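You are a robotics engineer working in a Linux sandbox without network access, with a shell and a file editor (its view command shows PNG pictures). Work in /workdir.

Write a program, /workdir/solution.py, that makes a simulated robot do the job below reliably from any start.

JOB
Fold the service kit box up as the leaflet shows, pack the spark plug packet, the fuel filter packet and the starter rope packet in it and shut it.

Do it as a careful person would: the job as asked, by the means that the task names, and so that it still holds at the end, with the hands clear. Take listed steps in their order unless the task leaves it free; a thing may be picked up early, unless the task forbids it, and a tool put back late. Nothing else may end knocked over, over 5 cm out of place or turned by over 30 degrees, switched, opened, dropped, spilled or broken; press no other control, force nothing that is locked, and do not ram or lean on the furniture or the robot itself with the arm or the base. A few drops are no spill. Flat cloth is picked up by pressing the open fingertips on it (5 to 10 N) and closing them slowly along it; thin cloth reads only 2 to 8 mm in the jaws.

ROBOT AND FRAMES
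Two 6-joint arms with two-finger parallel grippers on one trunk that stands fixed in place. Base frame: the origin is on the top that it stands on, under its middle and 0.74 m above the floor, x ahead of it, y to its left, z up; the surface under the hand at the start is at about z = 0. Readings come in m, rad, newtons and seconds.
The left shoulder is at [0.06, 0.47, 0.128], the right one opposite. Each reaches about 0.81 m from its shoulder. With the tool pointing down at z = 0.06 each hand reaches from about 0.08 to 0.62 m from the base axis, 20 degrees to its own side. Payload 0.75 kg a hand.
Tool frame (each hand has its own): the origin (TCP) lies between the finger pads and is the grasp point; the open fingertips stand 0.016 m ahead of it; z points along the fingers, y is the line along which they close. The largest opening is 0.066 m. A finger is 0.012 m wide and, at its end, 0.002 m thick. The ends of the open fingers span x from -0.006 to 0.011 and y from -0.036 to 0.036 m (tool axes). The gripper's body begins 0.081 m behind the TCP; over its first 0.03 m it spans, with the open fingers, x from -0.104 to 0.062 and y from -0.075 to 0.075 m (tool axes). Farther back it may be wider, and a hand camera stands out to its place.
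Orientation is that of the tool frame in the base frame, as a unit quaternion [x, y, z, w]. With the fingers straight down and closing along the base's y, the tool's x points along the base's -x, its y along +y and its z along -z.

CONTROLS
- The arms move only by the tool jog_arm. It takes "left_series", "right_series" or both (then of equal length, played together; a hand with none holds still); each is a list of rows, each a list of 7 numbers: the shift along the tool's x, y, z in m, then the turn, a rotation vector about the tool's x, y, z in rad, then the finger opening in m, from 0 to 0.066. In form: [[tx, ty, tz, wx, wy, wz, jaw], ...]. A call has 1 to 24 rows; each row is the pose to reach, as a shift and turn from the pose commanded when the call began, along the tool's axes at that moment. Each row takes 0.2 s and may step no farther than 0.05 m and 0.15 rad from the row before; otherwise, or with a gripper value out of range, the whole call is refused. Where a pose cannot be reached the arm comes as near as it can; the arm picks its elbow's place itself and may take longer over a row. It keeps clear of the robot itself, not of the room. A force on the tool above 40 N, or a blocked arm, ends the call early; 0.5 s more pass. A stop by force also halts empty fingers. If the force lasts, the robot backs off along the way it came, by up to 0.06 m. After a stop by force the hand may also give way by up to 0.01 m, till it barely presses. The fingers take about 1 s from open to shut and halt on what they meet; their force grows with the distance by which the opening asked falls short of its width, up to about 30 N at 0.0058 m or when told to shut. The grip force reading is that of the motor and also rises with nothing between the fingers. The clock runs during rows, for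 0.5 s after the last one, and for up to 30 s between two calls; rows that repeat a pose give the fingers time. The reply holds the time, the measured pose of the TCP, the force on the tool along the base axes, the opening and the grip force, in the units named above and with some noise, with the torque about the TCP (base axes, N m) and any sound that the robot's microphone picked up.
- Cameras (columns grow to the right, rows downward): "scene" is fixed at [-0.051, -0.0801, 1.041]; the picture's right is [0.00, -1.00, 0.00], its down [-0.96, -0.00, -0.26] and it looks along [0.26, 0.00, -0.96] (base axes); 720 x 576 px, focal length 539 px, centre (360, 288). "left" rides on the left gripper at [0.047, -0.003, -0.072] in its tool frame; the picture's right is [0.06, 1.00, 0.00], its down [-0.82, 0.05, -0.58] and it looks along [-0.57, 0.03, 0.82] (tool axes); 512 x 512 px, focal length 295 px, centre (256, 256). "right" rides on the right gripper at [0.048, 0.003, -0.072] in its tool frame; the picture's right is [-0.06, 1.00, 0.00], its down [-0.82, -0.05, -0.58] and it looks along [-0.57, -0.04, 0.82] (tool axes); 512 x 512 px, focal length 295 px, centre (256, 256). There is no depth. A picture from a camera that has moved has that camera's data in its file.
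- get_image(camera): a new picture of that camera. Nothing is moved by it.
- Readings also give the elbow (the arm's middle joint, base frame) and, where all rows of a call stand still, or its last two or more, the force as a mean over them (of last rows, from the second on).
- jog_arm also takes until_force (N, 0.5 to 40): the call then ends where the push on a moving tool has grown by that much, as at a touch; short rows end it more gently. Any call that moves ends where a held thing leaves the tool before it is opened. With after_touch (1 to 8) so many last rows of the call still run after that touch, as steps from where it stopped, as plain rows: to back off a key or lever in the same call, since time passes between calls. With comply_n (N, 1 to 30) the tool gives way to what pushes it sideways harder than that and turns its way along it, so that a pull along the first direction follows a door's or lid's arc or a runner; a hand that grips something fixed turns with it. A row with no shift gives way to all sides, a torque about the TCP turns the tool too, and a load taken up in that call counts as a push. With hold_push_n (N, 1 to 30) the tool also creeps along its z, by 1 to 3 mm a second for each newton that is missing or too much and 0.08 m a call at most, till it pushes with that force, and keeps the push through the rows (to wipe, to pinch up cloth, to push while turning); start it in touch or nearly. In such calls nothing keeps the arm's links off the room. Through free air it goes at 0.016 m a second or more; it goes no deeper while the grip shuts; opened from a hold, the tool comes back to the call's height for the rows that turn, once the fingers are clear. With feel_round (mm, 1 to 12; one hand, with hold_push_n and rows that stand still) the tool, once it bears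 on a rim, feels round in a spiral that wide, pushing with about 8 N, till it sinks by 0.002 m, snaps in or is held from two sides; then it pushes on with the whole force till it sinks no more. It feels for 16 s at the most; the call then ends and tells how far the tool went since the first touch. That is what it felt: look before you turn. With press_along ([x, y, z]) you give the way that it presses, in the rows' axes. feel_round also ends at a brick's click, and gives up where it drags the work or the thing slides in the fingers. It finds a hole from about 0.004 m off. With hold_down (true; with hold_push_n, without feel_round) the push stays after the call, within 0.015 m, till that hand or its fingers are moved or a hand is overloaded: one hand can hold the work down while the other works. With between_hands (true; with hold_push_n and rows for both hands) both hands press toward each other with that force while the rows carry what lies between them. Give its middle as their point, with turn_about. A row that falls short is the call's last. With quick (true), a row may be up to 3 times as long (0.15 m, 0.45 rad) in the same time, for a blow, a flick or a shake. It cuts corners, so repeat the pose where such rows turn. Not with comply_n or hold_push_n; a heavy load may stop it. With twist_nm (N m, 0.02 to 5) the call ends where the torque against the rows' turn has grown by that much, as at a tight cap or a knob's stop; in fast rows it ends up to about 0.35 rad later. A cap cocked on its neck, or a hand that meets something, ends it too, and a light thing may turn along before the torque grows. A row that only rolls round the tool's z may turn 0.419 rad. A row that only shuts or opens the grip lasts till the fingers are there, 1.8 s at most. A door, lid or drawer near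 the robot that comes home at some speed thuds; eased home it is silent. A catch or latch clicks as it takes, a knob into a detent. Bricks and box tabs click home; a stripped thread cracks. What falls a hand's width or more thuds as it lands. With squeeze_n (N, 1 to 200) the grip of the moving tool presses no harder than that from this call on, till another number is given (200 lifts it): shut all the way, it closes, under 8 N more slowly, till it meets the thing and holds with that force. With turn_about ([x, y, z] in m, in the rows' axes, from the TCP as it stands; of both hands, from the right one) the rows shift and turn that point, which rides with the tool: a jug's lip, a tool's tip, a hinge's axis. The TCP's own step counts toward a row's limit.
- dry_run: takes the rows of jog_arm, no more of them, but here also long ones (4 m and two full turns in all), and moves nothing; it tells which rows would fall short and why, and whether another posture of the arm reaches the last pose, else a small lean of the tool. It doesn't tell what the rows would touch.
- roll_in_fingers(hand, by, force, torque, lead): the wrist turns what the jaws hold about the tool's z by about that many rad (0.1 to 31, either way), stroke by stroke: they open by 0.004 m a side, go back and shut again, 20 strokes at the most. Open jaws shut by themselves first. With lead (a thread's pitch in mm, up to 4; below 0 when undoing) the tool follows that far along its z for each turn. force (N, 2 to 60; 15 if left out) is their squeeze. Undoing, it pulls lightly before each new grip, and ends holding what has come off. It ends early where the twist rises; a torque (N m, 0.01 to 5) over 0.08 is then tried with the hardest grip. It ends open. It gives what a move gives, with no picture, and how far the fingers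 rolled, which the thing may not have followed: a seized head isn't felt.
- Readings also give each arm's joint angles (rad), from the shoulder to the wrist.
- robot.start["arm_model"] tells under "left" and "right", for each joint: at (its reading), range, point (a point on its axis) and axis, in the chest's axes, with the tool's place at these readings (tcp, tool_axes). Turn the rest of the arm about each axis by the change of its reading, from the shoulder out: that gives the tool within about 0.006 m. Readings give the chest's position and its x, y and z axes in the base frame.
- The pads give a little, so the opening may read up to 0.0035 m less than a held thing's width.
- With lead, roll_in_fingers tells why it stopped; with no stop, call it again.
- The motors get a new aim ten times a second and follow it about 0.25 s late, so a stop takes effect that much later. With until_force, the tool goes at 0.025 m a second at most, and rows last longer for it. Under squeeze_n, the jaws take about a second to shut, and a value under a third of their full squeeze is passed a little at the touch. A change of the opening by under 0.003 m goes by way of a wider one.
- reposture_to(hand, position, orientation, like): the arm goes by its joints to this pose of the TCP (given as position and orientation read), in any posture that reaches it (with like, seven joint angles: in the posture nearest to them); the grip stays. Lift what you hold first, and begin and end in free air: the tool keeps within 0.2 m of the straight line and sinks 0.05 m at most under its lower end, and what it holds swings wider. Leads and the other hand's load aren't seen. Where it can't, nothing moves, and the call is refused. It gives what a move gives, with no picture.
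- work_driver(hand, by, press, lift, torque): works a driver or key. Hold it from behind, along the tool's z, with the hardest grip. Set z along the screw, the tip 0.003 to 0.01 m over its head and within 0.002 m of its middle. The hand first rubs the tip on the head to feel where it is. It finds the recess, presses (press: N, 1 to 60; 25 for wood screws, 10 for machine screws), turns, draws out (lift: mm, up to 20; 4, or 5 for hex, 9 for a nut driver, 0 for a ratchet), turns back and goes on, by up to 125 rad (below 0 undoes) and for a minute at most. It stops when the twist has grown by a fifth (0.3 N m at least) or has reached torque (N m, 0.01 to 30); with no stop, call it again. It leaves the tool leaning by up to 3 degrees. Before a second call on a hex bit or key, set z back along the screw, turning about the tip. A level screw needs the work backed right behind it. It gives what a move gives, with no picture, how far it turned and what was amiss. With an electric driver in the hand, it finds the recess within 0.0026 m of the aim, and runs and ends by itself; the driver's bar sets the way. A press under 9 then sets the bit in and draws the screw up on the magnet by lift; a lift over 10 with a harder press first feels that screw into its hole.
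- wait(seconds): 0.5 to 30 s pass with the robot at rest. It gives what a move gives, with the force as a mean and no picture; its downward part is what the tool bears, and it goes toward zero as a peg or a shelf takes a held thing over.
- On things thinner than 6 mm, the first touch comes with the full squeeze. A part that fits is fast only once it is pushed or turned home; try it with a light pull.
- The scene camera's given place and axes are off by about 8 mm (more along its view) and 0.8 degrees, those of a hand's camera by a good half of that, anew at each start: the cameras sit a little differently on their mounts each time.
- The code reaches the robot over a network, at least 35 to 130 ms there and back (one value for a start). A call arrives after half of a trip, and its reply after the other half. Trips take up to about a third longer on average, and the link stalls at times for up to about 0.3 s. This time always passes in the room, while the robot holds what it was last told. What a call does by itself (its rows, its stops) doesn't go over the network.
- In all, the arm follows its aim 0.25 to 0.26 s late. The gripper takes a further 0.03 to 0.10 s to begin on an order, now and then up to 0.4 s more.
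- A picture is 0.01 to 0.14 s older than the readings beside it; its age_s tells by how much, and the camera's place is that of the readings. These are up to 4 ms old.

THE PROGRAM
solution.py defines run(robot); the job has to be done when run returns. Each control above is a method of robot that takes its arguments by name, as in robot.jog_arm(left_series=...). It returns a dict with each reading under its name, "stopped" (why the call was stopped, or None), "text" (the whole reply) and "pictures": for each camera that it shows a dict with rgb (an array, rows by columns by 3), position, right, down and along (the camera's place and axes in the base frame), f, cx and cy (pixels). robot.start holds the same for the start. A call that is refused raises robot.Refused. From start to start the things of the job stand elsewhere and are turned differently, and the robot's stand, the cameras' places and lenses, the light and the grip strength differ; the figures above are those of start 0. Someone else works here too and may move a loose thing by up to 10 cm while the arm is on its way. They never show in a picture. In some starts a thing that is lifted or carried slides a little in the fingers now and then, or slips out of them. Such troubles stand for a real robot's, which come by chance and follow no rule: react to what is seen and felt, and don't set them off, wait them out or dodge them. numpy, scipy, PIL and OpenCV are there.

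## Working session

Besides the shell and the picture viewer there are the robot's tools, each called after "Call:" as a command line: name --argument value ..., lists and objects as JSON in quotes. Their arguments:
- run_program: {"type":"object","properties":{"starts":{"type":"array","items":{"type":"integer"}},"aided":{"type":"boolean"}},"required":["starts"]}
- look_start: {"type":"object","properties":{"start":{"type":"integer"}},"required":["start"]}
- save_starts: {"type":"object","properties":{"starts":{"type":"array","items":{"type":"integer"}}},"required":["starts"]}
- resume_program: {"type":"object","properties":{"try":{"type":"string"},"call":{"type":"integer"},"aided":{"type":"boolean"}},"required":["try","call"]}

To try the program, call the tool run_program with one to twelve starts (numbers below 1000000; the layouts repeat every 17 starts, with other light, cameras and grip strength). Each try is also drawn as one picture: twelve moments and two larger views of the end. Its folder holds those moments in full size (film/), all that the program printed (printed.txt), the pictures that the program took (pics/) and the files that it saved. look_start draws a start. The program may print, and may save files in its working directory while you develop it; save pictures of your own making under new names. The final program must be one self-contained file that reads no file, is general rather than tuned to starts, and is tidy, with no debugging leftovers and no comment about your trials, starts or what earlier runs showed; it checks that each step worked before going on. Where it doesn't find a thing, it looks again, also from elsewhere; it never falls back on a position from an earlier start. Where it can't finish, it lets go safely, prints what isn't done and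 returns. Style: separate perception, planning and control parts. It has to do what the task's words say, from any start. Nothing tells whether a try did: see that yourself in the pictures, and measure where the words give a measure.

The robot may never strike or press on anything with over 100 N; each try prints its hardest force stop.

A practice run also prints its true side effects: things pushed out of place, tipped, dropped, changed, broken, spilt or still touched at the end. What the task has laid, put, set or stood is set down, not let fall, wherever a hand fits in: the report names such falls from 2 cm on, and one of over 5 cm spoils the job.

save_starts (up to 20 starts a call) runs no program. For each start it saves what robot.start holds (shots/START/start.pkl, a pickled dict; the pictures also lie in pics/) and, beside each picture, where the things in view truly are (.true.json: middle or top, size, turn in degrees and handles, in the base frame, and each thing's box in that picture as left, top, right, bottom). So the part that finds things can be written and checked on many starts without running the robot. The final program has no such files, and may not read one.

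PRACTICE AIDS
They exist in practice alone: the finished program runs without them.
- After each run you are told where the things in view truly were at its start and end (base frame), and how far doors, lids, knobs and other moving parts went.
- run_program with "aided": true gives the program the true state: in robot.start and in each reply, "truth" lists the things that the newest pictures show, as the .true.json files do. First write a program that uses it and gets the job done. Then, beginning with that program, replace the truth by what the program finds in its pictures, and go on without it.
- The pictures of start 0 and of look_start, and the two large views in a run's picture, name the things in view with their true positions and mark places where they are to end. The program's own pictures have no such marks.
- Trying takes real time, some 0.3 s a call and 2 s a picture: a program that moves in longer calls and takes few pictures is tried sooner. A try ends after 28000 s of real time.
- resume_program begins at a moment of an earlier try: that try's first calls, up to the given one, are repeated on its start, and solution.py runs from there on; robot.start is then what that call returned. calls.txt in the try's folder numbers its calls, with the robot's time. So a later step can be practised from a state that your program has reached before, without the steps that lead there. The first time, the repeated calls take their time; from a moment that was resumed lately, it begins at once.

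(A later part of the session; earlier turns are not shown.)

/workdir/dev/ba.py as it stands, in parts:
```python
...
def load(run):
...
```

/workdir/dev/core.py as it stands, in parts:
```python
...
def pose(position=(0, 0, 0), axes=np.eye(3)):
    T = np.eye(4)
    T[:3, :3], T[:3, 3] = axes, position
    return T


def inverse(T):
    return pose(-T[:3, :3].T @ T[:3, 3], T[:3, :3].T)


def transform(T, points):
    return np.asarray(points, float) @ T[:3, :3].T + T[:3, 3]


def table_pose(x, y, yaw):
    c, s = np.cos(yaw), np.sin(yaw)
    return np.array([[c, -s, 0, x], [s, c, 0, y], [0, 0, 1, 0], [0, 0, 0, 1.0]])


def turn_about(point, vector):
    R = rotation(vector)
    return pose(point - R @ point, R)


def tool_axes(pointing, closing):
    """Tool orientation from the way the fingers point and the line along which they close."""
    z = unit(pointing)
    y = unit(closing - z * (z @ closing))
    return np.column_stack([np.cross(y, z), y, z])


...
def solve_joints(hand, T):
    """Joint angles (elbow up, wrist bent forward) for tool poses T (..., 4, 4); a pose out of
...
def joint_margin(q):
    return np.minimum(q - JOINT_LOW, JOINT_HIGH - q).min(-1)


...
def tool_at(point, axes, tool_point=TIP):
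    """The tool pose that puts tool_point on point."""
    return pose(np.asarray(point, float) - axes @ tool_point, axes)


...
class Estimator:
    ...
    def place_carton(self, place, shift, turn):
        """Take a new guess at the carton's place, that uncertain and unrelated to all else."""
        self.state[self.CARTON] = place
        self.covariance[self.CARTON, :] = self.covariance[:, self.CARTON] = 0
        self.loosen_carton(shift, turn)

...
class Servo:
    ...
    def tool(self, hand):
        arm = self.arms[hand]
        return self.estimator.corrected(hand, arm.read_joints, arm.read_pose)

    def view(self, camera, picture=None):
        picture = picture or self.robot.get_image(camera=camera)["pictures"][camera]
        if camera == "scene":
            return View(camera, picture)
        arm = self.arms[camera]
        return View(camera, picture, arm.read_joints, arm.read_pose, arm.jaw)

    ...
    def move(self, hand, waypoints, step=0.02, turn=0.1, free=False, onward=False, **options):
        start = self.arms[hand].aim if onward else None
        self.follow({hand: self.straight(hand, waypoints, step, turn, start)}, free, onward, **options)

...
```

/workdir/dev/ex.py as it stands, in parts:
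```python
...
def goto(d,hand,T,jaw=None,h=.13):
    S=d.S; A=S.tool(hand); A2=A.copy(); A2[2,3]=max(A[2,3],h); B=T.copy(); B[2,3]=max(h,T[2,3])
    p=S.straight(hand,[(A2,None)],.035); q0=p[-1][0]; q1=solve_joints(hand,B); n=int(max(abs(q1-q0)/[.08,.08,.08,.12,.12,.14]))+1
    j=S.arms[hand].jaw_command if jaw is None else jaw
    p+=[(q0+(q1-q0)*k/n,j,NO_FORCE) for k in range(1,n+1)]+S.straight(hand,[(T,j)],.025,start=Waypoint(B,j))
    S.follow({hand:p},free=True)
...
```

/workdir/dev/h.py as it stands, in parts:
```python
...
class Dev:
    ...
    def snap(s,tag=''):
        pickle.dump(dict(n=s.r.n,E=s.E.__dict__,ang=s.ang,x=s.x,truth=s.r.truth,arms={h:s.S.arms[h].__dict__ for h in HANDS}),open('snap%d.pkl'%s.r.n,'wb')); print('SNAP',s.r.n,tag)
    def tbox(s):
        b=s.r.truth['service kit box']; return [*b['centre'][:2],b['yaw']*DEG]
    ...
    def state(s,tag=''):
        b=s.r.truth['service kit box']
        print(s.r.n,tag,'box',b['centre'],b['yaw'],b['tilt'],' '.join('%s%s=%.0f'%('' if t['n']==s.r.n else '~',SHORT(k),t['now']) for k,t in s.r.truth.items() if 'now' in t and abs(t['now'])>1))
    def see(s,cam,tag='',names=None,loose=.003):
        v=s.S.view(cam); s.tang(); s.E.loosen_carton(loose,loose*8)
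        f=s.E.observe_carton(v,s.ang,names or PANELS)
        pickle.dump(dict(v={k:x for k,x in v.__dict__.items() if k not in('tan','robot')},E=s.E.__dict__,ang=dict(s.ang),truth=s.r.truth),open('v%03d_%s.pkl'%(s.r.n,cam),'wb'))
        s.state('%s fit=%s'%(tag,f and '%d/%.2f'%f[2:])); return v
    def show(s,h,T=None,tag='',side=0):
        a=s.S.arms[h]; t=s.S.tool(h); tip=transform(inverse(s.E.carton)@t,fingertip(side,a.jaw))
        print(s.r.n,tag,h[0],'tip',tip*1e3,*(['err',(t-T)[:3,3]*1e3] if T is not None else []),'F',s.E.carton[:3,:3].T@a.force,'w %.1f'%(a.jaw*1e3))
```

```bash
cd /workdir && cat src/50_servo.py && cat dev/h.py && cat dev/ex.py
```

```text
# ======================================================================================
# Control: the arms
# ======================================================================================


class Trouble(Exception):
    """A step did not work."""


class Arm:
    """One arm's latest readings, its last command, and a learnt model of how it trails commands."""

    def __init__(self, hand):
        self.hand = hand
        self.command, self.jaw_command = None, JAW_OPEN
        self.heading = np.zeros(6)
        self.aim = None                 # the last waypoint that was asked for
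        # per joint: lag by friction (rad) and sag per unit of gravity torque (rad per N m)
        self.trail = np.array([[2.4, 0], [17.5, -3.6], [7, -1.9], [2, -20], [3, -16], [4, 0]]) / 1000
        self.trail_spread = np.array([np.diag([a, b]) ** 2.0 for a, b in
                                      np.array([[1, 0], [3, 0.5], [2, 0.5], [1, 8], [1, 6], [1.5, 0]]) / 1000])

    def read(self, reply):
        self.read_pose = pose(reply[self.hand + "_position"],
                              Rotation.from_quat(reply[self.hand + "_orientation"]).as_matrix())
        self.read_joints = np.delete(reply[self.hand + "_joint angles"], 2)
        self.jaw = reply[self.hand + "_grip_width"]
        self.force = np.array(reply[self.hand + "_contact_force"])

    def lead(self, joints, heading):
        """How far the command must lie beyond joints for the arm to get there."""
        return self.trail[:, 0] * heading + self.trail[:, 1] * gravity_torque(self.hand, joints)

    def learn(self, moving):
        """Refine the trailing model from where the joints that were moving have come to rest."""
        lag = solve_joints(self.hand, self.command) - self.read_joints
        for j, terms in enumerate(np.column_stack([self.heading, gravity_torque(self.hand, self.read_joints)])):
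            if moving[j]:
                gain = self.trail_spread[j] @ terms / (terms @ self.trail_spread[j] @ terms + 0.002 ** 2)
                self.trail[j] += gain * np.clip(lag[j] - terms @ self.trail[j], -0.006, 0.006)
                self.trail_spread[j] -= np.outer(gain, terms @ self.trail_spread[j])


class Servo:
    """Moves the true tool poses along given paths, allowing for joint offsets, friction and sag."""

    ROWS = 24

    def __init__(self, robot, estimator):
        self.robot, self.estimator = robot, estimator
        self.arms = {hand: Arm(hand) for hand in HANDS}
        self.heard = []
        self._read(robot.start)
        for hand in HANDS:
            self._guess_command(hand)

    def _read(self, reply):
        self.reply = reply
        for arm in self.arms.values():
            arm.read(reply)

    def _guess_command(self, hand):
        arm = self.arms[hand]
        arm.command = forward(hand, arm.read_joints + arm.lead(arm.read_joints, np.zeros(6)))

    def joints(self, hand):
        return solve_joints(hand, self.tool(hand))

    def tool(self, hand):
        arm = self.arms[hand]
        return self.estimator.corrected(hand, arm.read_joints, arm.read_pose)

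    def view(self, camera, picture=None):
        picture = picture or self.robot.get_image(camera=camera)["pictures"][camera]
        if camera == "scene":
            return View(camera, picture)
        arm = self.arms[camera]
        return View(camera, picture, arm.read_joints, arm.read_pose, arm.jaw)

    def wait(self, seconds):
        self._read(self.robot.wait(seconds=seconds))

    def reposture(self, hand, joints):
        """Go by the joints to a posture; this also makes the commanded pose known exactly."""
        arm = self.arms[hand]
        target = joints - self.estimator.offsets(hand)
        arm.heading = np.sign(target - arm.read_joints)
        target = target + arm.lead(target, arm.heading)
        T = forward(hand, target)
        self._read(self.robot.reposture_to(hand=hand, position=T[:3, 3].tolist(), like=np.insert(target, 2, 0).tolist(),
                                           orientation=Rotation.from_matrix(T[:3, :3]).as_quat().tolist()))
        arm.command = T

    def _commands(self, hand, path, onward):
        """Commanded poses, jaw openings and joint headings that make the arm pass through path."""
        arm, rows = self.arms[hand], []
        last = solve_joints(hand, arm.aim.pose) - self.estimator.offsets(hand) if onward else arm.read_joints
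        heading, command = arm.heading, arm.command
        for joints, jaw, force in path:
            yielding = joint_torque(hand, joints, force) / JOINT_STIFFNESS
            joints = joints - self.estimator.offsets(hand)
            change = joints - last
            moving = np.abs(change) > 0.0012
            heading, last = np.where(moving, np.sign(change), heading), np.where(moving, joints, last)
            target = forward(hand, joints + arm.lead(joints, heading) + yielding)
            step = pose_step(command, target)
            parts = int(max(np.linalg.norm(step[:3]) / 0.048, np.linalg.norm(step[3:]) / 0.145)) + 1
            rows += [(blend(command, target, k / parts), jaw, heading, np.abs(change) > 0.004) for k in range(1, parts + 1)]
            command = target
        return rows

    def _play(self, commands, options):
        count = max(len(rows) for rows in commands.values())
        commands = {hand: rows + rows[-1:] * (count - len(rows)) for hand, rows in commands.items()}
        for first in range(0, count, self.ROWS):
            series = {hand + "_series": [[*pose_step(self.arms[hand].command, row[0]).tolist(), float(row[1])]
                                         for row in rows[first:first + self.ROWS]] for hand, rows in commands.items()}
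            self._read(self.robot.jog_arm(**series, **options))
            for hand, rows in commands.items():
                arm = self.arms[hand]
                arm.command, arm.jaw_command, arm.heading = rows[first:first + self.ROWS][-1][:3]
            if self.reply["stopped"]:
                for hand in commands:
                    self._guess_command(hand)
                raise Trouble("the arm stopped: " + self.reply["stopped"])

    def follow(self, paths, free=False, onward=False, **options):
        """Play {hand: [(true joint angles, jaw, force to exert), ...]}, one entry a row; free says that nothing is touched."""
        commands = {hand: self._commands(hand, path, onward) for hand, path in paths.items()}
        for hand, path in paths.items():
            self.arms[hand].aim = Waypoint(forward(hand, path[-1][0]), *path[-1][1:])
        self._play(commands, options)
        if free:
            for hand, rows in commands.items():
                self.arms[hand].learn(rows[-1][3])

    def straight(self, hand, waypoints, step=0.02, turn=0.1, start=None):
        """Rows along straight tool moves through waypoints."""
        last, path = start or Waypoint(self.tool(hand), self.arms[hand].jaw_command), []
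        for point in waypoints:
            point = Waypoint(*point)
            point = point._replace(jaw=last.jaw if point.jaw is None else point.jaw)
            move = pose_step(last.pose, point.pose)
            n = max(1, int(np.ceil(max(np.linalg.norm(move[:3]) / step, np.linalg.norm(move[3:]) / turn,
                                       abs(point.jaw - last.jaw) / 0.012, np.linalg.norm(point.force - last.force) / 6))))
            path += [(solve_joints(hand, blend(last.pose, point.pose, t)), last.jaw + t * (point.jaw - last.jaw),
                      last.force + t * (point.force - last.force)) for t in np.arange(1, n + 1) / n]
            last = point
        return path

    def move(self, hand, waypoints, step=0.02, turn=0.1, free=False, onward=False, **options):
        start = self.arms[hand].aim if onward else None
        self.follow({hand: self.straight(hand, waypoints, step, turn, start)}, free, onward, **options)

    def settle(self, hand, T, within=0.0012):
        """Correct what is left of the error at T, in free air."""
        for _ in range(3):
            if np.linalg.norm(self.tool(hand)[:3, 3] - T[:3, 3]) < within:
                return
            self.move(hand, [(T, None)])

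    def grip(self, hand, jaw, **options):
        arm = self.arms[hand]
        self._play({hand: [(arm.command, jaw, arm.heading)] * 2}, options)


# dev harness: proxy that logs, keeps truth, and snapshots state for resume
import sys,pickle,os,time,glob
from core import *
np.set_printoptions(precision=1,suppress=True,linewidth=220)
class Proxy:
    def __init__(s,r,n=0):
        s._r=r; s.start=r.start; s.Refused=r.Refused; s.n=n; s.truth={}; s.log=open('log.pkl','ab'); s.take(r.start)
    def take(s,r):
        for t in r.get('truth') or []: s.truth[t['name'].replace('service kit box ','')]=dict(t,n=s.n)
    def __getattr__(s,name):
        def f(**k):
            s.n+=1; r=getattr(s._r,name)(**k); s.take(r)
            for key in r:
                if not key.startswith(('left_','right_','chest')) and 'joints allow' not in key and key not in('stopped','text','t','truth','pictures','taken'): print('   [%d]'%s.n,key,r[key])
            if r['stopped']: print('   [%d] STOP'%s.n,r['stopped'])
            pickle.dump((s.n,name,k,{a:b for a,b in r.items() if a not in('pictures','text')}),s.log); s.log.flush()
            if name=='get_image':
                s.lastpic=(s.n,k['camera'])
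                cv2.imwrite('c%03d_%s.png'%s.lastpic,r['pictures'][k['camera']]['rgb'][:,:,::-1])
            return r
        return f
SHORT=lambda k:''.join(w[0] for w in k.split()).upper() if ' ' in k else k
class Dev:
    def __init__(s,robot,snap=None):
        st=pickle.load(open('/workdir/runs/%s/snap%d.pkl'%snap,'rb')) if snap else None
        s.r=Proxy(robot,st['n'] if st else 0); s.E=Estimator(); s.S=Servo(s.r,s.E); s.ang=dict(FLAT); s.x={}
        if st:
            s.E.__dict__.update(st['E']); s.ang=st['ang']; s.x=st['x']; s.r.truth=st['truth']
            for h in HANDS: s.S.arms[h].__dict__.update(st['arms'][h])
    def snap(s,tag=''):
        pickle.dump(dict(n=s.r.n,E=s.E.__dict__,ang=s.ang,x=s.x,truth=s.r.truth,arms={h:s.S.arms[h].__dict__ for h in HANDS}),open('snap%d.pkl'%s.r.n,'wb')); print('SNAP',s.r.n,tag)
    def tbox(s):
        b=s.r.truth['service kit box']; return [*b['centre'][:2],b['yaw']*DEG]
    def tang(s):
        for k,t in s.r.truth.items():
            if 'now' in t: s.ang[k.replace('lid wing','wing').replace('lid flap','flap')]=t['now']*DEG
    def state(s,tag=''):
        b=s.r.truth['service kit box']
        print(s.r.n,tag,'box',b['centre'],b['yaw'],b['tilt'],' '.join('%s%s=%.0f'%('' if t['n']==s.r.n else '~',SHORT(k),t['now']) for k,t in s.r.truth.items() if 'now' in t and abs(t['now'])>1))
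    def see(s,cam,tag='',names=None,loose=.003):
        v=s.S.view(cam); s.tang(); s.E.loosen_carton(loose,loose*8)
        f=s.E.observe_carton(v,s.ang,names or PANELS)
        pickle.dump(dict(v={k:x for k,x in v.__dict__.items() if k not in('tan','robot')},E=s.E.__dict__,ang=dict(s.ang),truth=s.r.truth),open('v%03d_%s.pkl'%(s.r.n,cam),'wb'))
        s.state('%s fit=%s'%(tag,f and '%d/%.2f'%f[2:])); return v
    def show(s,h,T=None,tag='',side=0):
        a=s.S.arms[h]; t=s.S.tool(h); tip=transform(inverse(s.E.carton)@t,fingertip(side,a.jaw))
        print(s.r.n,tag,h[0],'tip',tip*1e3,*(['err',(t-T)[:3,3]*1e3] if T is not None else []),'F',s.E.carton[:3,:3].T@a.force,'w %.1f'%(a.jaw*1e3))
from h import *
def lean_axes(inward,lean,roll=1,side=0.):
    # tool leaning back from the push direction; roll=+1: tool +y is inward
    z=-EZ*np.cos(lean)+inward*np.sin(lean); z=rotation(inward*side)@z
    return tool_axes(z,roll*inward)
def best(hand,C,cands):
    sc=[min(joint_margin(solve_joints(hand,C@T)) for T,*_ in w) for w in cands]; i=int(np.argmax(sc)); print('  variant',i,np.round(np.array(sc)*100)); return cands[i]
def goto(d,hand,T,jaw=None,h=.13):
    S=d.S; A=S.tool(hand); A2=A.copy(); A2[2,3]=max(A[2,3],h); B=T.copy(); B[2,3]=max(h,T[2,3])
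    p=S.straight(hand,[(A2,None)],.035); q0=p[-1][0]; q1=solve_joints(hand,B); n=int(max(abs(q1-q0)/[.08,.08,.08,.12,.12,.14]))+1
    j=S.arms[hand].jaw_command if jaw is None else jaw
    p+=[(q0+(q1-q0)*k/n,j,NO_FORCE) for k in range(1,n+1)]+S.straight(hand,[(T,j)],.025,start=Waypoint(B,j))
    S.follow({hand:p},free=True)
def hold(d,hand,xy,az,lean,jaw=.05,force=15,look=True):
    C=d.E.carton; back=np.array([np.cos(az),np.sin(az),0]); z=-EZ*np.cos(lean)-back*np.sin(lean)
    low=np.array([0.0085,0,.0155]) if lean>.05 else TIP
    R=tool_axes(z,np.cross(EZ,back))
    if R[2,0]>0: R=tool_axes(z,-np.cross(EZ,back))
    T=tool_at([*xy,CARD],R,low); print('hold margin',joint_margin(solve_joints(hand,C@T)))
    goto(d,hand,C@pose(.04*EZ)@T,JAW_OPEN)
    if look: d.see(hand,'hold')
    C=d.E.carton
    d.S.move(hand,[(C@pose(.008*EZ)@T,jaw)],free=True); d.S.move(hand,[(C@pose(-.001*EZ)@T,None),(C@pose(-.001*EZ)@T,None,-force*EZ)],.004); d.show(hand,C@T,'held')
def fold_path(hinge,out,L,lean,roll,end,r,side=0.,pre=.004):
    R=lean_axes(-out,lean,roll,side); tp=fingertip(-roll,JAW_OPEN)
    at=lambda a,z:(tool_at(hinge*[1,1,0]+out*a+EZ*z,R,tp),JAW_OPEN)
    z0=.002*np.sin(lean)
    w=[at(L+.012,.03),at(L+.008,z0+.003),at(L+.004,z0-.002),at(L-pre,z0-.002)]
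    knee=np.arcsin(r/L)
    for a in np.arange(8*DEG,knee,8*DEG): w.append(at((L-pre)*np.cos(a),.001+(L-pre)*np.sin(a)))
    for a in np.r_[np.arange(80*DEG,end,15*DEG),end]: w.append(at(r*np.cos(a)+.0015*np.sin(a),.0015+r*np.sin(a)-.0015*np.cos(a)))
    return w
def flap_at(hinge,out,lean,roll,side=0.):
    R=lean_axes(-out,lean,roll,side); tp=fingertip(-roll,JAW_OPEN)
    return lambda a,z:(tool_at(hinge*[1,1,0]+out*a+EZ*z,R,tp),JAW_OPEN)
def lift_path(hinge,out,L,lean,roll,pre=.008,end=45*DEG,side=0.):
    at=flap_at(hinge,out,lean,roll,side); z0=.002*np.sin(lean)
    w=[at(L+.012,.03),at(L+.008,z0+.003),at(L+.005,z0-.002),at(L-pre,z0-.0015)]
    for a in np.linspace(0,end,8)[1:]: w.append(at((L-pre)*np.cos(a),.0005+(L-pre)*np.sin(a)))
    w.append(at((L+.012)*np.cos(end)+.006,(L+.008)*np.sin(end)))
    return w
def over_path(hinge,out,L,lean,roll,start,end,d=.012,side=0.):
    at=flap_at(hinge,out,lean,roll,side); w=[]
    def tip(a):
        b=min(a,np.pi/2-lean)
        p=np.array([L*np.cos(b)+.0015*np.sin(b)-d*np.sin(lean),L*np.sin(b)-.0015*np.cos(b)-d*np.cos(lean)])
        c,s=np.cos(a-b),np.sin(a-b); return c*p[0]-s*p[1],max(.003,.0015+s*p[0]+c*p[1])
    x,z=tip(start); w=[at(L+.012,z+.01),at(L+.008,z)]
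    for a in np.r_[np.arange(start,end,12*DEG),end]: w.append(at(*tip(a)))
    return w

def W(C,w): return [Waypoint(C@p[0],p[1],C[:3,:3]@p[2] if len(p)>2 else NO_FORCE) for p in w]
def lift_path(hinge,out,L,lean,roll,push=14,pre=.003,end=45*DEG,side=0.):
    at=flap_at(hinge,out,lean,roll,side); z0=.002*np.sin(lean)
    w=[at(L+.012,.03),at(L+.007,z0+.003),at(L+.004,z0-.0005),at(L-.001,z0-.0005),(*at(L-pre,z0-.0005),-push*out)]
    for a in np.linspace(0,end,max(2,int(end/(6*DEG))+1))[1:]: w.append((*at((L-pre)*np.cos(a),z0+(L-pre)*np.sin(a)),-push*(1-a)*(out*np.cos(a)+EZ*np.sin(a))))
    w.append(at((L+.012)*np.cos(end)+.006,(L+.008)*np.sin(end)))
    return w

def lift_path(hinge,out,L,lean,roll,push=14,pre=.003,end=45*DEG,side=0.,down=3):
    at=flap_at(hinge,out,lean,roll,side); z0=.002*np.sin(lean)
    w=[at(L+.012,.03),at(L+.007,z0+.003),(*at(L+.004,z0-.0005),-down*EZ),(*at(L-.001,z0-.0005),-down*(EZ+out)),(*at(L-pre,z0-.0005),-push*out-down*EZ)]
    for a in np.linspace(0,end,max(2,int(end/(6*DEG))+1))[1:]: w.append((*at((L-pre)*np.cos(a),z0+(L-pre)*np.sin(a)),-push*(1-a)*(out*np.cos(a)+EZ*np.sin(a))))
    w.append(at((L+.012)*np.cos(end)+.006,(L+.008)*np.sin(end)))
    return w
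def lift(d,hand,hinge,out,L,roll,lean=8*DEG,end=48*DEG,push=10,side=0.,look=True):
    S=d.S
    for k in range(3):
        w=W(d.E.carton,lift_path(hinge,out,L,lean,roll,push,end=end,down=6,side=side))
        if k==0 and look:
            goto(d,hand,w[0].pose,JAW_OPEN); d.see(hand,'prelift'); w=W(d.E.carton,lift_path(hinge,out,L,lean,roll,push,end=end,down=6,side=side))
        S.move(hand,w[:2],.008)
        S.move(hand,w[2:5],.005,onward=True); d.show(hand,side=-roll)
        S.move(hand,w[5:7],.005,onward=True); d.show(hand,side=-roll)
        tip=transform(inverse(d.E.carton)@S.tool(hand),fingertip(-roll,JAW_OPEN))-hinge
        if np.hypot(tip@out,tip[2])>L-.007:
            S.move(hand,w[7:-1],.006,onward=True); d.show(hand,side=-roll); d.see(hand,'lifted',loose=.001)
            S.move(hand,[w[-1]],.01); d.see(hand,'released',loose=.002); return
        print('SLIP'); S.move(hand,[w[0]],.01); d.see(hand)
def over(d,hand,hinge,out,L,roll,lean,start,end,side=0.,parts=2,dd=.012):
    S=d.S; C=d.E.carton; w=W(C,over_path(hinge,out,L,lean,roll,start,end,side=side,d=dd))
    S.move(hand,w[:2],.01)
    for part in np.array_split(np.arange(2,len(w)),parts):
        S.move(hand,[w[i] for i in part],.008); d.show(hand,w[part[-1]][0],side=-roll); d.see(hand,loose=.001)
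    T=w[-1][0]; S.move(hand,[(pose(C[:3,:3]@(.02*out+.04*EZ))@T,None),(pose(C[:3,:3]@(.06*out+.07*EZ))@T,None)]); d.see(hand,'rest')
def jawlift(d,hand,hinge,out,L,roll,lean=10*DEG,end=48*DEG,sq=8,side=0.,step=.006):
    S=d.S; C=d.E.carton; at=flap_at(hinge,out,lean,roll,side); z0=.002*np.sin(lean)
    w=W(C,[at(L+.012,.03),at(L+.007,z0+.003),(*at(L+.004,z0-.0005),-3*EZ)])
    S.move(hand,w[:2],.008); S.move(hand,w[2:],.004,onward=True); d.show(hand,side=-roll)
    S.grip(hand,0.,squeeze_n=sq); d.show(hand,side=-roll); print('  grip',S.reply[hand+'_finger_force'])
    S.arms[hand].aim=S.arms[hand].aim._replace(jaw=0.)
    for part in np.array_split(np.linspace(0,end,max(2,int(end/(6*DEG))+1))[1:],2 if end>.3 else 1):
        w=W(C,[(at(L*np.cos(a)+.004,z0+L*np.sin(a))[0],0.) for a in part])
        S.move(hand,w,step,onward=True); d.show(hand,side=-roll); d.see(hand,'lifted',loose=.001)
    S.grip(hand,JAW_OPEN,squeeze_n=200); S.move(hand,W(C,[at(L+.012,L*np.sin(end)+.01)])); d.see(hand,'released',loose=.002)
def lift_path(hinge,out,L,lean,roll,push=14,pre=.003,end=45*DEG,side=0.,down=3):
    at=flap_at(hinge,out,lean,roll,side); z0=.002*np.sin(lean)
    w=[at(L+.012,.03),at(L+.007,z0+.003),(*at(L+.004,z0-.0005),-down*EZ),(*at(L-.001,z0-.0005),-down*(EZ+out)),(*at(L-pre,z0-.0005),-push*out-down*EZ)]
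    for a in np.r_[np.array([0,1,2,3.5,5,7])*DEG,np.arange(9*DEG,end,2.3*DEG)]: w.append((*at((L-pre)*np.cos(a),z0+(L-pre)*np.sin(a)),-push*(out*np.cos(a)+EZ*np.sin(a))))
    w.append(at((L+.012)*np.cos(end)+.006,(L+.008)*np.sin(end)))
    return w
def lift(d,hand,hinge,out,L,roll,lean=10*DEG,end=45*DEG,push=13,side=0.,look=True):
    S=d.S
    for k in range(3):
        w=W(d.E.carton,lift_path(hinge,out,L,lean,roll,push,end=end,down=4,side=side))
        if k==0 and look:
            goto(d,hand,w[0].pose,JAW_OPEN); d.see(hand,'prelift'); w=W(d.E.carton,lift_path(hinge,out,L,lean,roll,push,end=end,down=4,side=side))
        S.move(hand,w[:2],.008)
        S.move(hand,w[2:5],.004,onward=True); d.show(hand,side=-roll)
        S.move(hand,w[5:-1],.004,onward=True); d.show(hand,side=-roll)
        tip=transform(inverse(d.E.carton)@S.tool(hand),fingertip(-roll,JAW_OPEN))-hinge
        d.see(hand,'lifted',loose=.002)
        if np.hypot(tip@out,tip[2])>L-.008:
            S.move(hand,[w[-1]],.01); d.see(hand,'released',loose=.002); return
        print('SLIP'); S.move(hand,[w[-1],w[0]],.01); d.see(hand)
def ear_path(s,f,side_angle,roll,h=.017,rho=.036,shut=.011):
    # s: +1 right, f:-1 front,+1 back
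    u=np.array([s*np.cos(side_angle),0,np.sin(side_angle)]); n=np.array([-s*np.sin(side_angle),0,np.cos(side_angle)]); o=f*EY
    H=np.array([s*HALF_WIDTH,f*EAR_HINGE,CARD/2]); R=tool_axes(-u,roll*n)
    def at(a,b,hh,jaw): return (tool_at(H+a*o+b*n+hh*u,R,fingertip(roll,jaw)),jaw)   # inner finger's face
    w=[at(rho,-.026,.075,JAW_OPEN),at(rho,-.026,h,JAW_OPEN)]
    for e in np.arange(0,151,15)*DEG:
        c,sn=np.cos(e),np.sin(e); back=.012*max(c,0); wide=.011*sn   # finger body offsets
        a,b=rho*c+sn*.0015+wide*(1 if e<2 else .8),rho*sn-c*.0015-back
        w.append(at(a,b,h,JAW_OPEN if e<1.8 else min(JAW_OPEN,b+.002+.03*(2.7-e))))
    w.append(at(-rho+.003,shut-.0015,h,shut))
    w+= [at(-rho+.003,.02,h,.03),at(-rho+.003,.022,.075,.033)]
    return w
def ear_path(s,f,side_angle,e0,roll,h=.027,rho=.045,end=162*DEG,hold_angle=82*DEG):
    def at(sa,e,hh,jaw):
        u=np.array([s*np.cos(sa),0,np.sin(sa)]); n=np.array([-s*np.sin(sa),0,np.cos(sa)]); o=f*EY
        H=np.array([s*HALF_WIDTH,f*EAR_HINGE,CARD/2]); dr=o*np.cos(e)+n*np.sin(e); nn=-o*np.sin(e)+n*np.cos(e)
        return (tool_at(H+rho*dr+hh*u,tool_axes(-u,roll*nn),TIP),jaw)
    w=[at(side_angle,e0,.075,JAW_OPEN),at(side_angle,e0,h,.03),at(side_angle,e0,h,0.)]
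    w+=[at(side_angle+(hold_angle-side_angle)*min(1,k/4),e,h,0.) for k,e in enumerate(np.linspace(e0,end,13)) if k]
    w+=[at(side_angle,e,h,0.) for e in np.linspace(end,95*DEG,5)[1:]]+[at(side_angle,90*DEG,h,.025),at(side_angle,90*DEG,.075,.025)]
    return w
```

```bash
cd /workdir && ls runs | tail -30 && ls start0/pics && ls shots/4/pics && ls v | head -50 && cat solution.py && cat dev/mont.py
```

```text
002_start4
003_start4
004_start4
005_start10
005_start4
005_start6
006_start4
007_start4
008_start4
009_start4
010_start4
011_start4
012_start4
013_start4
014_start4
015_start4
016_start4
017_start4
018_start4
019_start4
020_start4
021_start4
000_left.json
000_left.png
000_right.json
000_right.png
000_scene.json
000_scene.png
000_left.json
000_left.png
000_left.true.json
000_right.json
000_right.png
000_right.true.json
000_scene.json
000_scene.png
000_scene.true.json
a.png
all0.png
all1.png
all2.png
leaf.png
m.png
rect.png
import sys; sys.path.insert(0,'/workdir/dev')
from ex import *
def run(robot):
    d=Dev(robot,('019_start4',60)); S,E=d.S,d.E
    for f in(-1,1):
        w=best('right',E.carton,[ear_path(1,f,76*DEG,-10*DEG,r) for r in(1,-1)]); w=W(E.carton,w)
        goto(d,'right',w[0].pose,JAW_OPEN); d.see('right')
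        S.move('right',w[1:2],.01); S.grip('right',0.,squeeze_n=12); d.show('right'); d.see('right',loose=.001)
        for part in (w[3:6],w[6:10],w[10:13],w[13:15],w[15:19],w[19:]):
            S.move('right',part,.01,.14); d.show('right',part[-1][0]); d.see('right',loose=.001)
        d.see('scene'); d.snap()
import sys,cv2,numpy as np,glob,os
# usage: mont.py out cols scale files...
out,cols,sc=sys.argv[1],int(sys.argv[2]),float(sys.argv[3]); ims=[]
for f in sys.argv[4:]:
    im=cv2.imread(f); im=cv2.resize(im,None,fx=sc*512/im.shape[0],fy=sc*512/im.shape[0],interpolation=cv2.INTER_AREA)
    cv2.putText(im,os.path.basename(f)[:-4],(4,16),0,.5,(0,255,255),1); ims.append(im)
rows=[np.hstack(ims[i:i+cols]) for i in range(0,len(ims),cols)]
w=max(r.shape[1] for r in rows)
cv2.imwrite(out,np.vstack([np.pad(r,((0,0),(0,w-r.shape[1]),(0,0))) for r in rows]))
```

View /workdir/start0/pics/000_scene.png

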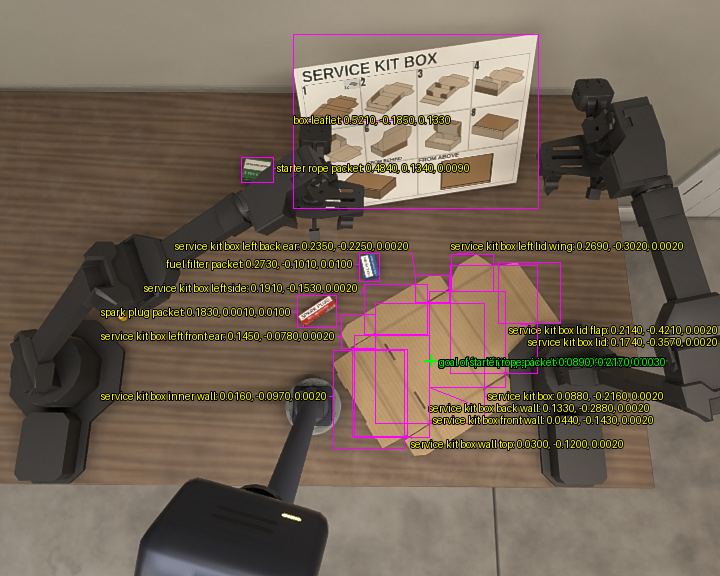

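View /workdir/v/leaf.png

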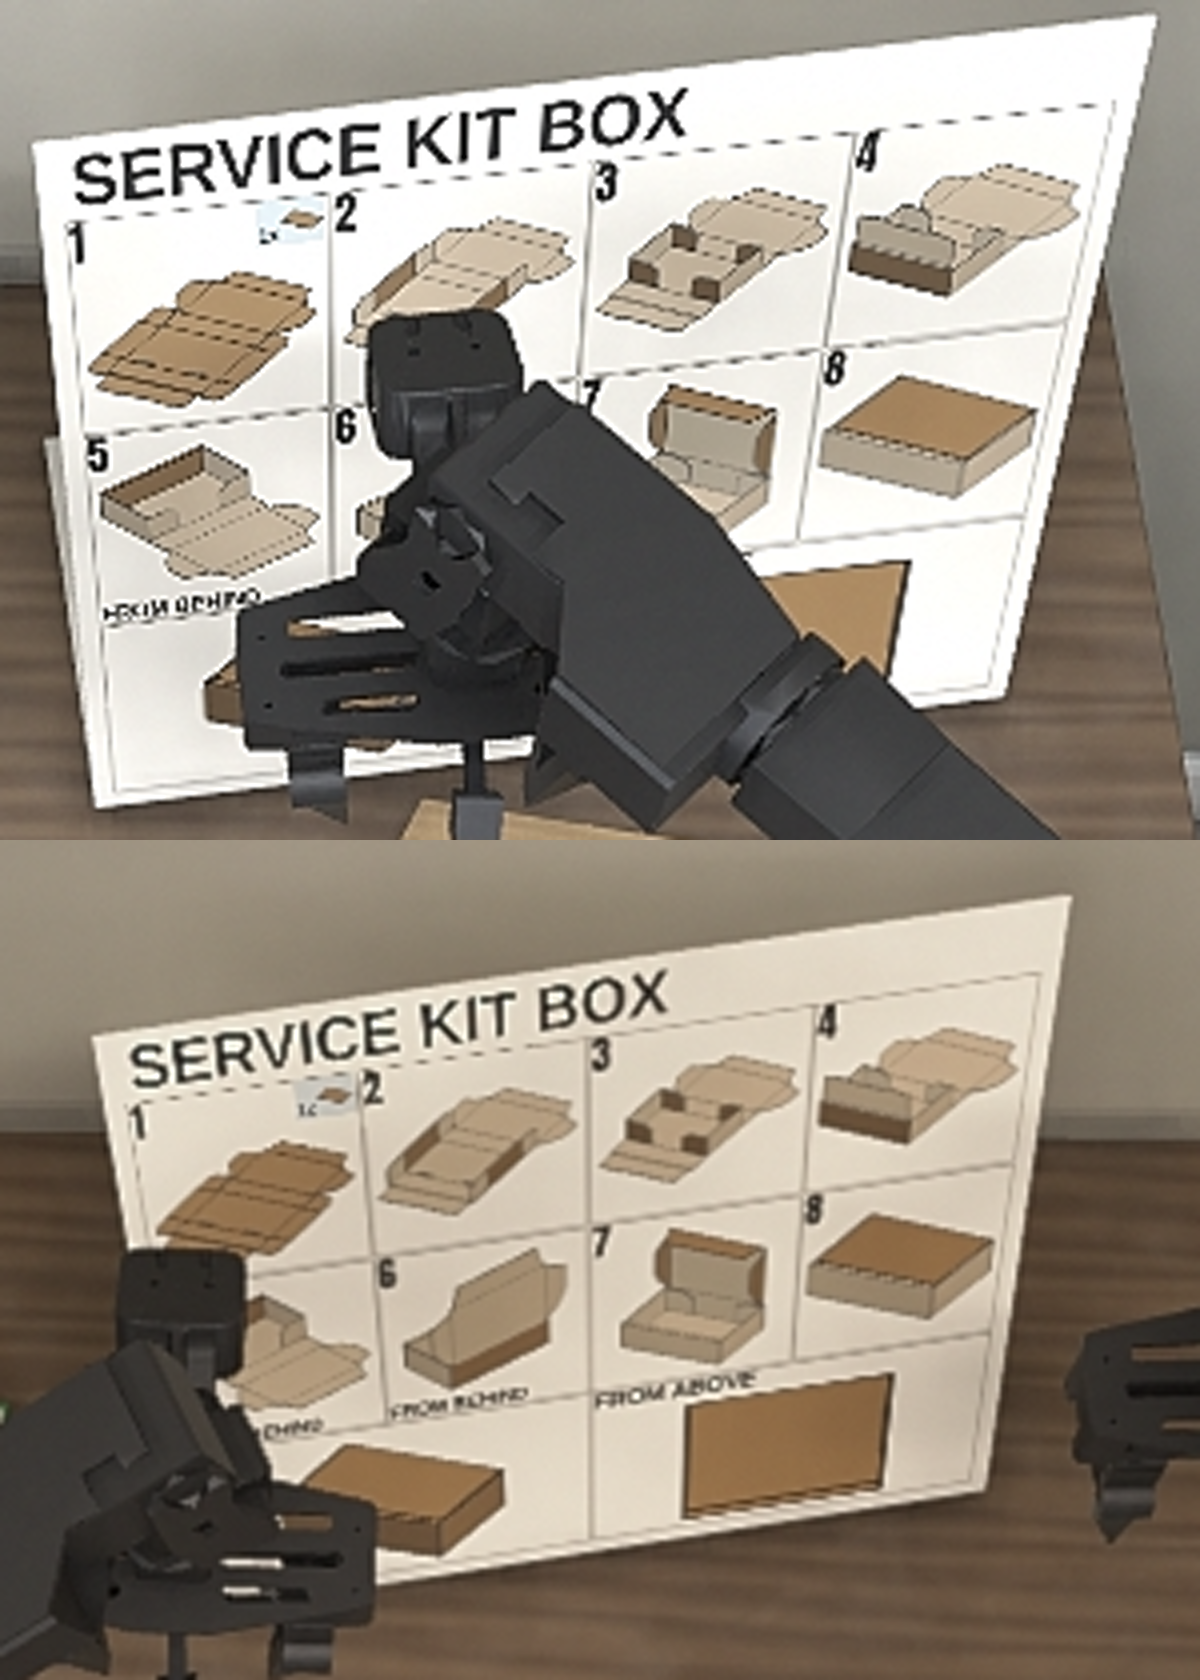

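```bash
cd /workdir && python3 -c "
import json
t=json.load(open('shots/4/pics/000_scene.true.json'))
for k in t['things']:
    print({a:b for a,b in k.items() if a not in ('box',)})
print([k for k in t if k!='things'])
" | cut -c1-420; tail -20 runs/021_start4/printed.txt | cut -c1-250; ls runs/021_start4 | head -80 | tr '\n' ' '
```

```text
{'name': 'service kit box', 'centre': [0.214, -0.144, 0.002], 'size': [0.193, 0.123, 0.003], 'yaw': -38.0, 'tilt': 0, 'foot_top_z': [0.0, 0.003]}
{'name': 'spark plug packet', 'centre': [0.087, 0.098, 0.01], 'size': [0.075, 0.022, 0.02], 'yaw': 172.0, 'tilt': 0, 'foot_top_z': [0.0, 0.02]}
{'name': 'service kit box inside', 'top': [0.215, -0.143, 0.003], 'size': [0.166, 0.086], 'yaw': -38.0}
{'name': 'fuel filter packet', 'centre': [0.237, 0.162, 0.01], 'size': [0.046, 0.03, 0.02], 'yaw': 120.0, 'tilt': 0, 'foot_top_z': [0.0, 0.02]}
{'name': 'starter rope packet', 'centre': [0.677, 0.152, 0.009], 'size': [0.056, 0.046, 0.018], 'yaw': 20.0, 'tilt': 0, 'foot_top_z': [0.0, 0.018]}
{'name': 'service kit box right back ear', 'centre': [0.36, -0.153, 0.002], 'handles': [[0.369, -0.134, 0.002]], 'moves': 'turns', 'axis': [0.78, -0.62, 0.0], 'pivot': [0.344, -0.174, 0.002], 'now': 0.0, 'shut_open': [90.0, 0.0]}
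{'name': 'service kit box right side', 'centre': [0.308, -0.219, 0.002], 'moves': 'turns', 'axis': [-0.62, -0.78, 0.0], 'pivot': [0.289, -0.204, 0.002], 'now': 0.0, 'shut_open': [90.0, 0.0]}
{'name': 'box leaflet', 'centre': [0.549, -0.132, 0.133], 'size': [0.42, 0.193, 0.265], 'yaw': -105.0, 'tilt': 0, 'foot_top_z': [0.0, 0.265]}
{'name': 'service kit box right lid wing', 'centre': [0.404, -0.081, 0.002], 'handles': [[0.421, -0.081, 0.002]], 'moves': 'turns', 'axis': [-0.62, -0.78, 0.0], 'pivot': [0.388, -0.072, 0.002], 'now': 0.0, 'shut_open': [90.0, 0.0]}
{'name': 'service kit box lid flap', 'centre': [0.363, 0.044, 0.002], 'handles': [[0.371, 0.054, 0.002]], 'moves': 'turns', 'axis': [0.78, -0.62, 0.0], 'pivot': [0.351, 0.029, 0.002], 'now': 0.0, 'shut_open': [90.0, 0.0]}
{'name': 'service kit box right front ear', 'centre': [0.253, -0.287, 0.002], 'handles': [[0.236, -0.303, 0.002]], 'moves': 'turns', 'axis': [-0.78, 0.62, 0.0], 'pivot': [0.272, -0.265, 0.002], 'now': -0.0, 'shut_open': [90.0, 0.0]}
{'name': 'service kit box back wall', 'centre': [0.267, -0.077, 0.002], 'moves': 'turns', 'axis': [0.78, -0.62, 0.0], 'pivot': [0.252, -0.096, 0.002], 'now': -0.0, 'shut_open': [90.0, 0.0]}
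{'name': 'service kit box left lid wing', 'centre': [0.232, 0.055, 0.002], 'handles': [[0.229, 0.072, 0.002]], 'moves': 'turns', 'axis': [0.62, 0.78, 0.0], 'pivot': [0.244, 0.042, 0.002], 'now': 0.0, 'shut_open': [90.0, 0.0]}
{'name': 'service kit box lid', 'centre': [0.316, -0.015, 0.002], 'moves': 'turns', 'axis': [0.78, -0.62, 0.0], 'pivot': [0.281, -0.059, 0.002], 'now': -0.0, 'shut_open': [90.0, 0.0]}
{'name': 'service kit box front wall', 'centre': [0.16, -0.211, 0.002], 'moves': 'turns', 'axis': [-0.78, 0.62, 0.0], 'pivot': [0.175, -0.192, 0.002], 'now': -0.0, 'shut_open': [90.0, 0.0]}
{'name': 'service kit box wall top', 'centre': [0.144, -0.232, 0.002], 'moves': 'turns', 'axis': [-0.78, 0.62, 0.0], 'pivot': [0.146, -0.229, 0.002], 'now': -0.0, 'shut_open': [90.0, 0.0]}
['time_s']
   [88] stops so far 1, the hardest at 40 N
   [88] stopped in row 3 (right hand) the force on the tool passed its limit at 40 N (the readings are from after the stop); the commanded pose is now the measured one
   [88] STOP stopped in row 3 (right hand): the force on the tool passed its limit at 40 N (the readings are from after the stop); the commanded pose is now the measured one
Traceback (most recent call last):
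  File "solution.py", line 10, in run
    S.move('right',part,.01,.14); d.show('right',part[-1][0]); d.see('right',loose=.001)
    ~~~~~~^^^^^^^^^^^^^^^^^^^^^^
  File "/workdir/dev/core.py", line 675, in move
    self.follow({hand: self.straight(hand, waypoints, step, turn, start)}, free, onward, **options)
    ~~~~~~~~~~~^^^^^^^^^^^^^^^^^^^^^^^^^^^^^^^^^^^^^^^^^^^^^^^^^^^^^^^^^^^^^^^^^^^^^^^^^^^^^^^^^^^^
  File "/workdir/dev/core.py", line 654, in follow
    self._play(commands, options)
    ~~~~~~~~~~^^^^^^^^^^^^^^^^^^^
  File "/workdir/dev/core.py", line 647, in _play
    raise Trouble("the arm stopped: " + self.reply["stopped"])
core.Trouble: the arm stopped: stopped in row 3 (right hand): the force on the tool passed its limit at 40 N (the readings are from after the stop); the commanded pose is now the measured one
c062_right.png c065_right.png c067_right.png c069_right.png c071_right.png c073_right.png c075_right.png c077_right.png c078_scene.png c080_right.png c083_right.png c085_right.png c087_right.png calls.txt film film.png log.pkl pics printed.txt snap78.pkl solution.py v062_right.pkl v065_right.pkl v067_right.pkl v069_right.pkl v071_right.pkl v073_right.pkl v075_right.pkl v077_right.pkl v078_scene.pkl v080_right.pkl v083_right.pkl v085_right.pkl v087_right.pkl 
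```

```bash
cd /workdir && cat > solution.py <<'E'
import sys; sys.path.insert(0,'/workdir/dev')
from ex import *
def drag(d,hand,xy,to,force,az0,step=.012,turn=.08):
    S,E=d.S,d.E
    c0=E.state[E.CARTON].copy(); R=tool_axes(-EZ,np.array([np.cos(az0),np.sin(az0),0]))
    T=tool_at([*xy,CARD],R)
    n=int(max(np.linalg.norm(np.array(to[:2])-c0[:2])/step,abs(to[2]-c0[2])/turn))+1
    Cs=[table_pose(*(c0+(np.array(to)-c0)*k/n)) for k in range(n+1)]
    print('margin',min(joint_margin(solve_joints(hand,C@T)) for C in Cs))
    goto(d,hand,Cs[0]@pose(.02*EZ)@T,JAW_OPEN)
    S.move(hand,[(Cs[0]@pose(.004*EZ)@T,None),(Cs[0]@T,None,-force*EZ)],.005); d.show(hand)
    S.move(hand,[(C@T,None,-force*EZ) for C in Cs[1:]],.02,.1,onward=True); 
    t=S.tool(hand)@inverse(T); print('tool says',t[:2,3]*1e3,np.arctan2(t[1,0],t[0,0])/DEG,'want',np.array(to)*[1e3,1e3,1/DEG],'F',S.arms[hand].force)
    S.move(hand,[(pose(.03*EZ)@S.tool(hand),None)])
    E.place_carton([*t[:2,3],np.arctan2(t[1,0],t[0,0])],.008,.08); d.see(hand,'after'); print('est',E.state[E.CARTON]*[1e3,1e3,1/DEG])
def run(robot):
    d=Dev(robot,('006_start4',33)); S,E=d.S,d.E
    d.see('scene')
    drag(d,'right',(0,.04),(.19,-.17,-38*DEG),5,120*DEG)
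    drag(d,'right',(0,.04),(.21,-.17,0),5,120*DEG)
    drag(d,'right',(0,.04),(.21,-.17,-30*DEG),10,120*DEG)
    drag(d,'right',(0,.04),(.24,-.08,0),10,120*DEG,.02,.12)
    d.see('scene'); d.snap()
E
```

```text
(no output)
```

Call:
resume_program --try "006_start4" --call 33 --aided true

```text
start 4: the program ran to its end; ended at 79 s after 22 calls; force stops 0; side effects: none; picture: runs/022_start4/film.png
truly, at the start (base frame, m): service kit box middle [0.214, -0.144, 0.002], turned -38.0 degrees; spark plug packet middle [0.087, 0.098, 0.01], turned 172.0 degrees; service kit box inside top [0.215, -0.143, 0.003], turned -38.0 degrees; fuel filter packet middle [0.237, 0.162, 0.01], turned 120.0 degrees; starter rope packet middle [0.677, 0.152, 0.009], turned 20.0 degrees; service kit box right back ear middle [0.36, -0.153, 0.002], turned to 0.0 degrees (shut 90.0, open 0.0); service kit box right side middle [0.308, -0.219, 0.002], turned to 0.0 degrees (shut 90.0, open 0.0); box leaflet middle [0.549, -0.132, 0.133], turned -105.0 degrees; service kit box right lid wing middle [0.404, -0.081, 0.002], turned to 0.0 degrees (shut 90.0, open 0.0); service kit box lid flap middle [0.363, 0.044, 0.002], turned to 0.0 degrees (shut 90.0, open 0.0); service kit box right front ear middle [0.253, -0.287, 0.002], turned to -0.0 degrees (shut 90.0, open 0.0); service kit box back wall middle [0.267, -0.077, 0.002], turned to -0.0 degrees (shut 90.0, open 0.0); service kit box left lid wing middle [0.232, 0.055, 0.002], turned to 0.0 degrees (shut 90.0, open 0.0); service kit box lid middle [0.316, -0.015, 0.002], turned to -0.0 degrees (shut 90.0, open 0.0); service kit box front wall middle [0.16, -0.211, 0.002], turned to -0.0 degrees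 (shut 90.0, open 0.0); service kit box wall top middle [0.144, -0.232, 0.002], turned to -0.0 degrees (shut 90.0, open 0.0)
truly, at the end (base frame, m): service kit box middle [0.199, -0.081, 0.002], turned -32.0 degrees; spark plug packet middle [0.087, 0.098, 0.01], turned 172.0 degrees; service kit box inside top [0.199, -0.079, 0.003], turned -32.0 degrees; fuel filter packet middle [0.234, 0.179, 0.01], turned 119.0 degrees; starter rope packet middle [0.677, 0.152, 0.009], turned 20.0 degrees; service kit box back wall middle [0.244, -0.009, 0.002], turned to 0.0 degrees (shut 90.0, open 0.0); service kit box lid middle [0.287, 0.059, 0.002], turned to 0.0 degrees (shut 90.0, open 0.0); service kit box right back ear middle [0.345, -0.074, 0.002], turned to 0.2 degrees (shut 90.0, open 0.0); service kit box right side middle [0.3, -0.145, 0.002], turned to 0.3 degrees (shut 90.0, open 0.0); service kit box left back ear middle [0.143, 0.055, 0.002], turned to 0.3 degrees (shut 90.0, open 0.0); service kit box left side middle [0.097, -0.016, 0.002], turned to 0.3 degrees (shut 90.0, open 0.0); service kit box right lid wing middle [0.381, 0.003, 0.002], turned to 0.1 degrees (shut 90.0, open 0.0); service kit box front wall middle [0.153, -0.153, 0.002], turned to -0.0 degrees (shut 90.0, open 0.0); service kit box left lid wing middle [0.196, 0.12, 0.002], turned to 0.5 degrees (shut 90.0, open 0.0); service kit box wall top middle [0.138, -0.175, 0.002], turned to 0.0 degrees (shut 90.0, open 0.0); service kit box lid flap middle [0.328, 0.123, 0.002], turned to -0.0 degrees (shut 90.0, open 0.0)
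truly, parts that move: service kit box right back ear turns from 90 (shut) to 0 (open) degrees: 0 at the start, 0 to 0.2 on the way, 0.2 at the end; service kit box right side turns from 90 (shut) to 0 (open) degrees: 0 at the start, 0 to 0.3 on the way, 0.3 at the end; service kit box right lid wing turns from 90 (shut) to 0 (open) degrees: 0 at the start, 0 to 0.1 on the way, 0.1 at the end; service kit box lid flap turns from 90 (shut) to 0 (open) degrees: 0 at the start, 0 to 0 on the way, -0 at the end; service kit box right front ear turns from 90 (shut) to 0 (open) degrees: -0 at the start, -0 to -0 on the way, 0 at the end; service kit box back wall turns from 90 (shut) to 0 (open) degrees: -0 at the start, -0 to 0.1 on the way, 0 at the end; service kit box left lid wing turns from 90 (shut) to 0 (open) degrees: 0 at the start, 0 to 0.5 on the way, 0.5 at the end; service kit box lid turns from 90 (shut) to 0 (open) degrees: -0 at the start, -0 to 0.1 on the way, 0 at the end
34  fit=577/0.90 box [0.214, -0.144, 0.002] -38.0 0 
margin 0.6029513852702229
36  r tip [ 0.1 39.4  3.5] F [ 0.9  5.  14.9] w 65.1
tool says [ 192.3 -169.7] -37.908802169355745 want [ 190. -170.  -38.] F [ 7.6 11.   1.8]
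39 after fit=146/0.98 box [0.195, -0.162, 0.002] -38.0 0 
est [ 195.4 -165.   -38.7]
margin 0.6128697171374051
41  r tip [ 1.2 39.9  3.4] F [ 1.5  4.2 14.6] w 65.1
tool says [ 211.8 -170.5] -0.0574658310918954 want [ 210. -170.    0.] F [ 7.4 11.8 -0.3]
44 after fit=None box [0.173, -0.163, 0.002] -37.0 0 
est [ 211.8 -170.5   -0.1]
margin 0.6146747193268443
46  r tip [-1.2 39.2  3.4] F [ 1.8  3.3 21.8] w 65.1
tool says [ 204.5 -167.2] -27.119265622777974 want [ 210. -170.  -30.] F [-1.4 11.9 18.1]
49 after fit=125/1.00 box [0.19, -0.16, 0.002] -41.0 0 
est [ 191.2 -162.8  -41.3]
margin 0.6113283004952422
51  r tip [-0.4 40.   3.6] F [-1.   0.7 21.7] w 65.2
tool says [240.6 -83.3] -0.46769723717792333 want [240. -80.   0.] F [ -4.4 -16.4  12. ]
54 after fit=None box [0.199, -0.081, 0.002] -32.0 0 
est [240.6 -83.3  -0.5]
55  fit=None box [0.199, -0.081, 0.002] -32.0 0 
SNAP 55
```

```bash
cd /workdir && cat >> dev/ex.py <<'E'
def drag(d,hand,a,b,shift,rot,force,step=.012,turn=.08,tag=''):
    S,E=d.S,d.E; a,b=np.array([*a,3])/1e3,np.array([*b,3])/1e3; jaw=np.linalg.norm(a-b)-.002
    C0=E.carton; m=transform(C0,(a+b)/2)
    n=int(max(np.linalg.norm(shift)/step,abs(rot)/turn))+1
    Cs=[pose([*(np.array(shift)*k/n),0])@turn_about(m,rot*k/n*EZ)@C0 for k in range(n+1)]
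    Ts=[tool_at((a+b)/2,tool_axes(-EZ,s*(a-b))) for s in(1,-1)]
    ms=[min(joint_margin(solve_joints(hand,C@T)) for C in Cs) for T in Ts]; T=Ts[int(np.argmax(ms))]
    b0=d.tbox()
    goto(d,hand,Cs[0]@pose(.02*EZ)@T,jaw)
    S.move(hand,[(Cs[0]@pose(.004*EZ)@T,None),(Cs[0]@T,None,-force*EZ)],.005); t0=S.tool(hand)
    S.move(hand,[(C@T,None,-force*EZ) for C in Cs[1:]],.02,.15,onward=True); 
    D=S.tool(hand)@inverse(t0); t=D@table_pose(*b0); print(tag,'margin %.2f'%max(ms),'tool says',t[:2,3]*1e3,'%.1f'%(np.arctan2(t[1,0],t[0,0])/DEG),'tilt',S.tool(hand)[2,:2]/DEG,'from',np.array(b0)*[1e3,1e3,1/DEG])
    S.move(hand,[(pose(.05*EZ)@S.tool(hand),None)])
    S.view('scene'); d.state(); E.place_carton(d.tbox(),.002,.01)
E
cat > solution.py <<'E'
import sys; sys.path.insert(0,'/workdir/dev')
from ex import *
def run(robot):
    d=Dev(robot,('006_start4',33)); S,E=d.S,d.E
    d.see('scene')
    drag(d,'right',(90,63),(90,107),(0,-.02),30*DEG,15,tag='junction')
    drag(d,'right',(135,62),(128,110),(0,0),-25*DEG,15,tag='ear')
    drag(d,'right',(105,-60),(105,-114),(0,0),25*DEG,15,tag='front ear')
    drag(d,'right',(105,-60),(105,-114),(0,0),-25*DEG,25,tag='front ear 25')
    drag(d,'right',(90,63),(90,107),(0,0),25*DEG,25,tag='junction 25')
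    drag(d,'right',(0,10),(0,60),(-.03,0),0,15,tag='transl 15')
    drag(d,'right',(0,10),(0,60),(.03,.03),0,8,tag='transl 8')
E
```

```text
(no output)
```

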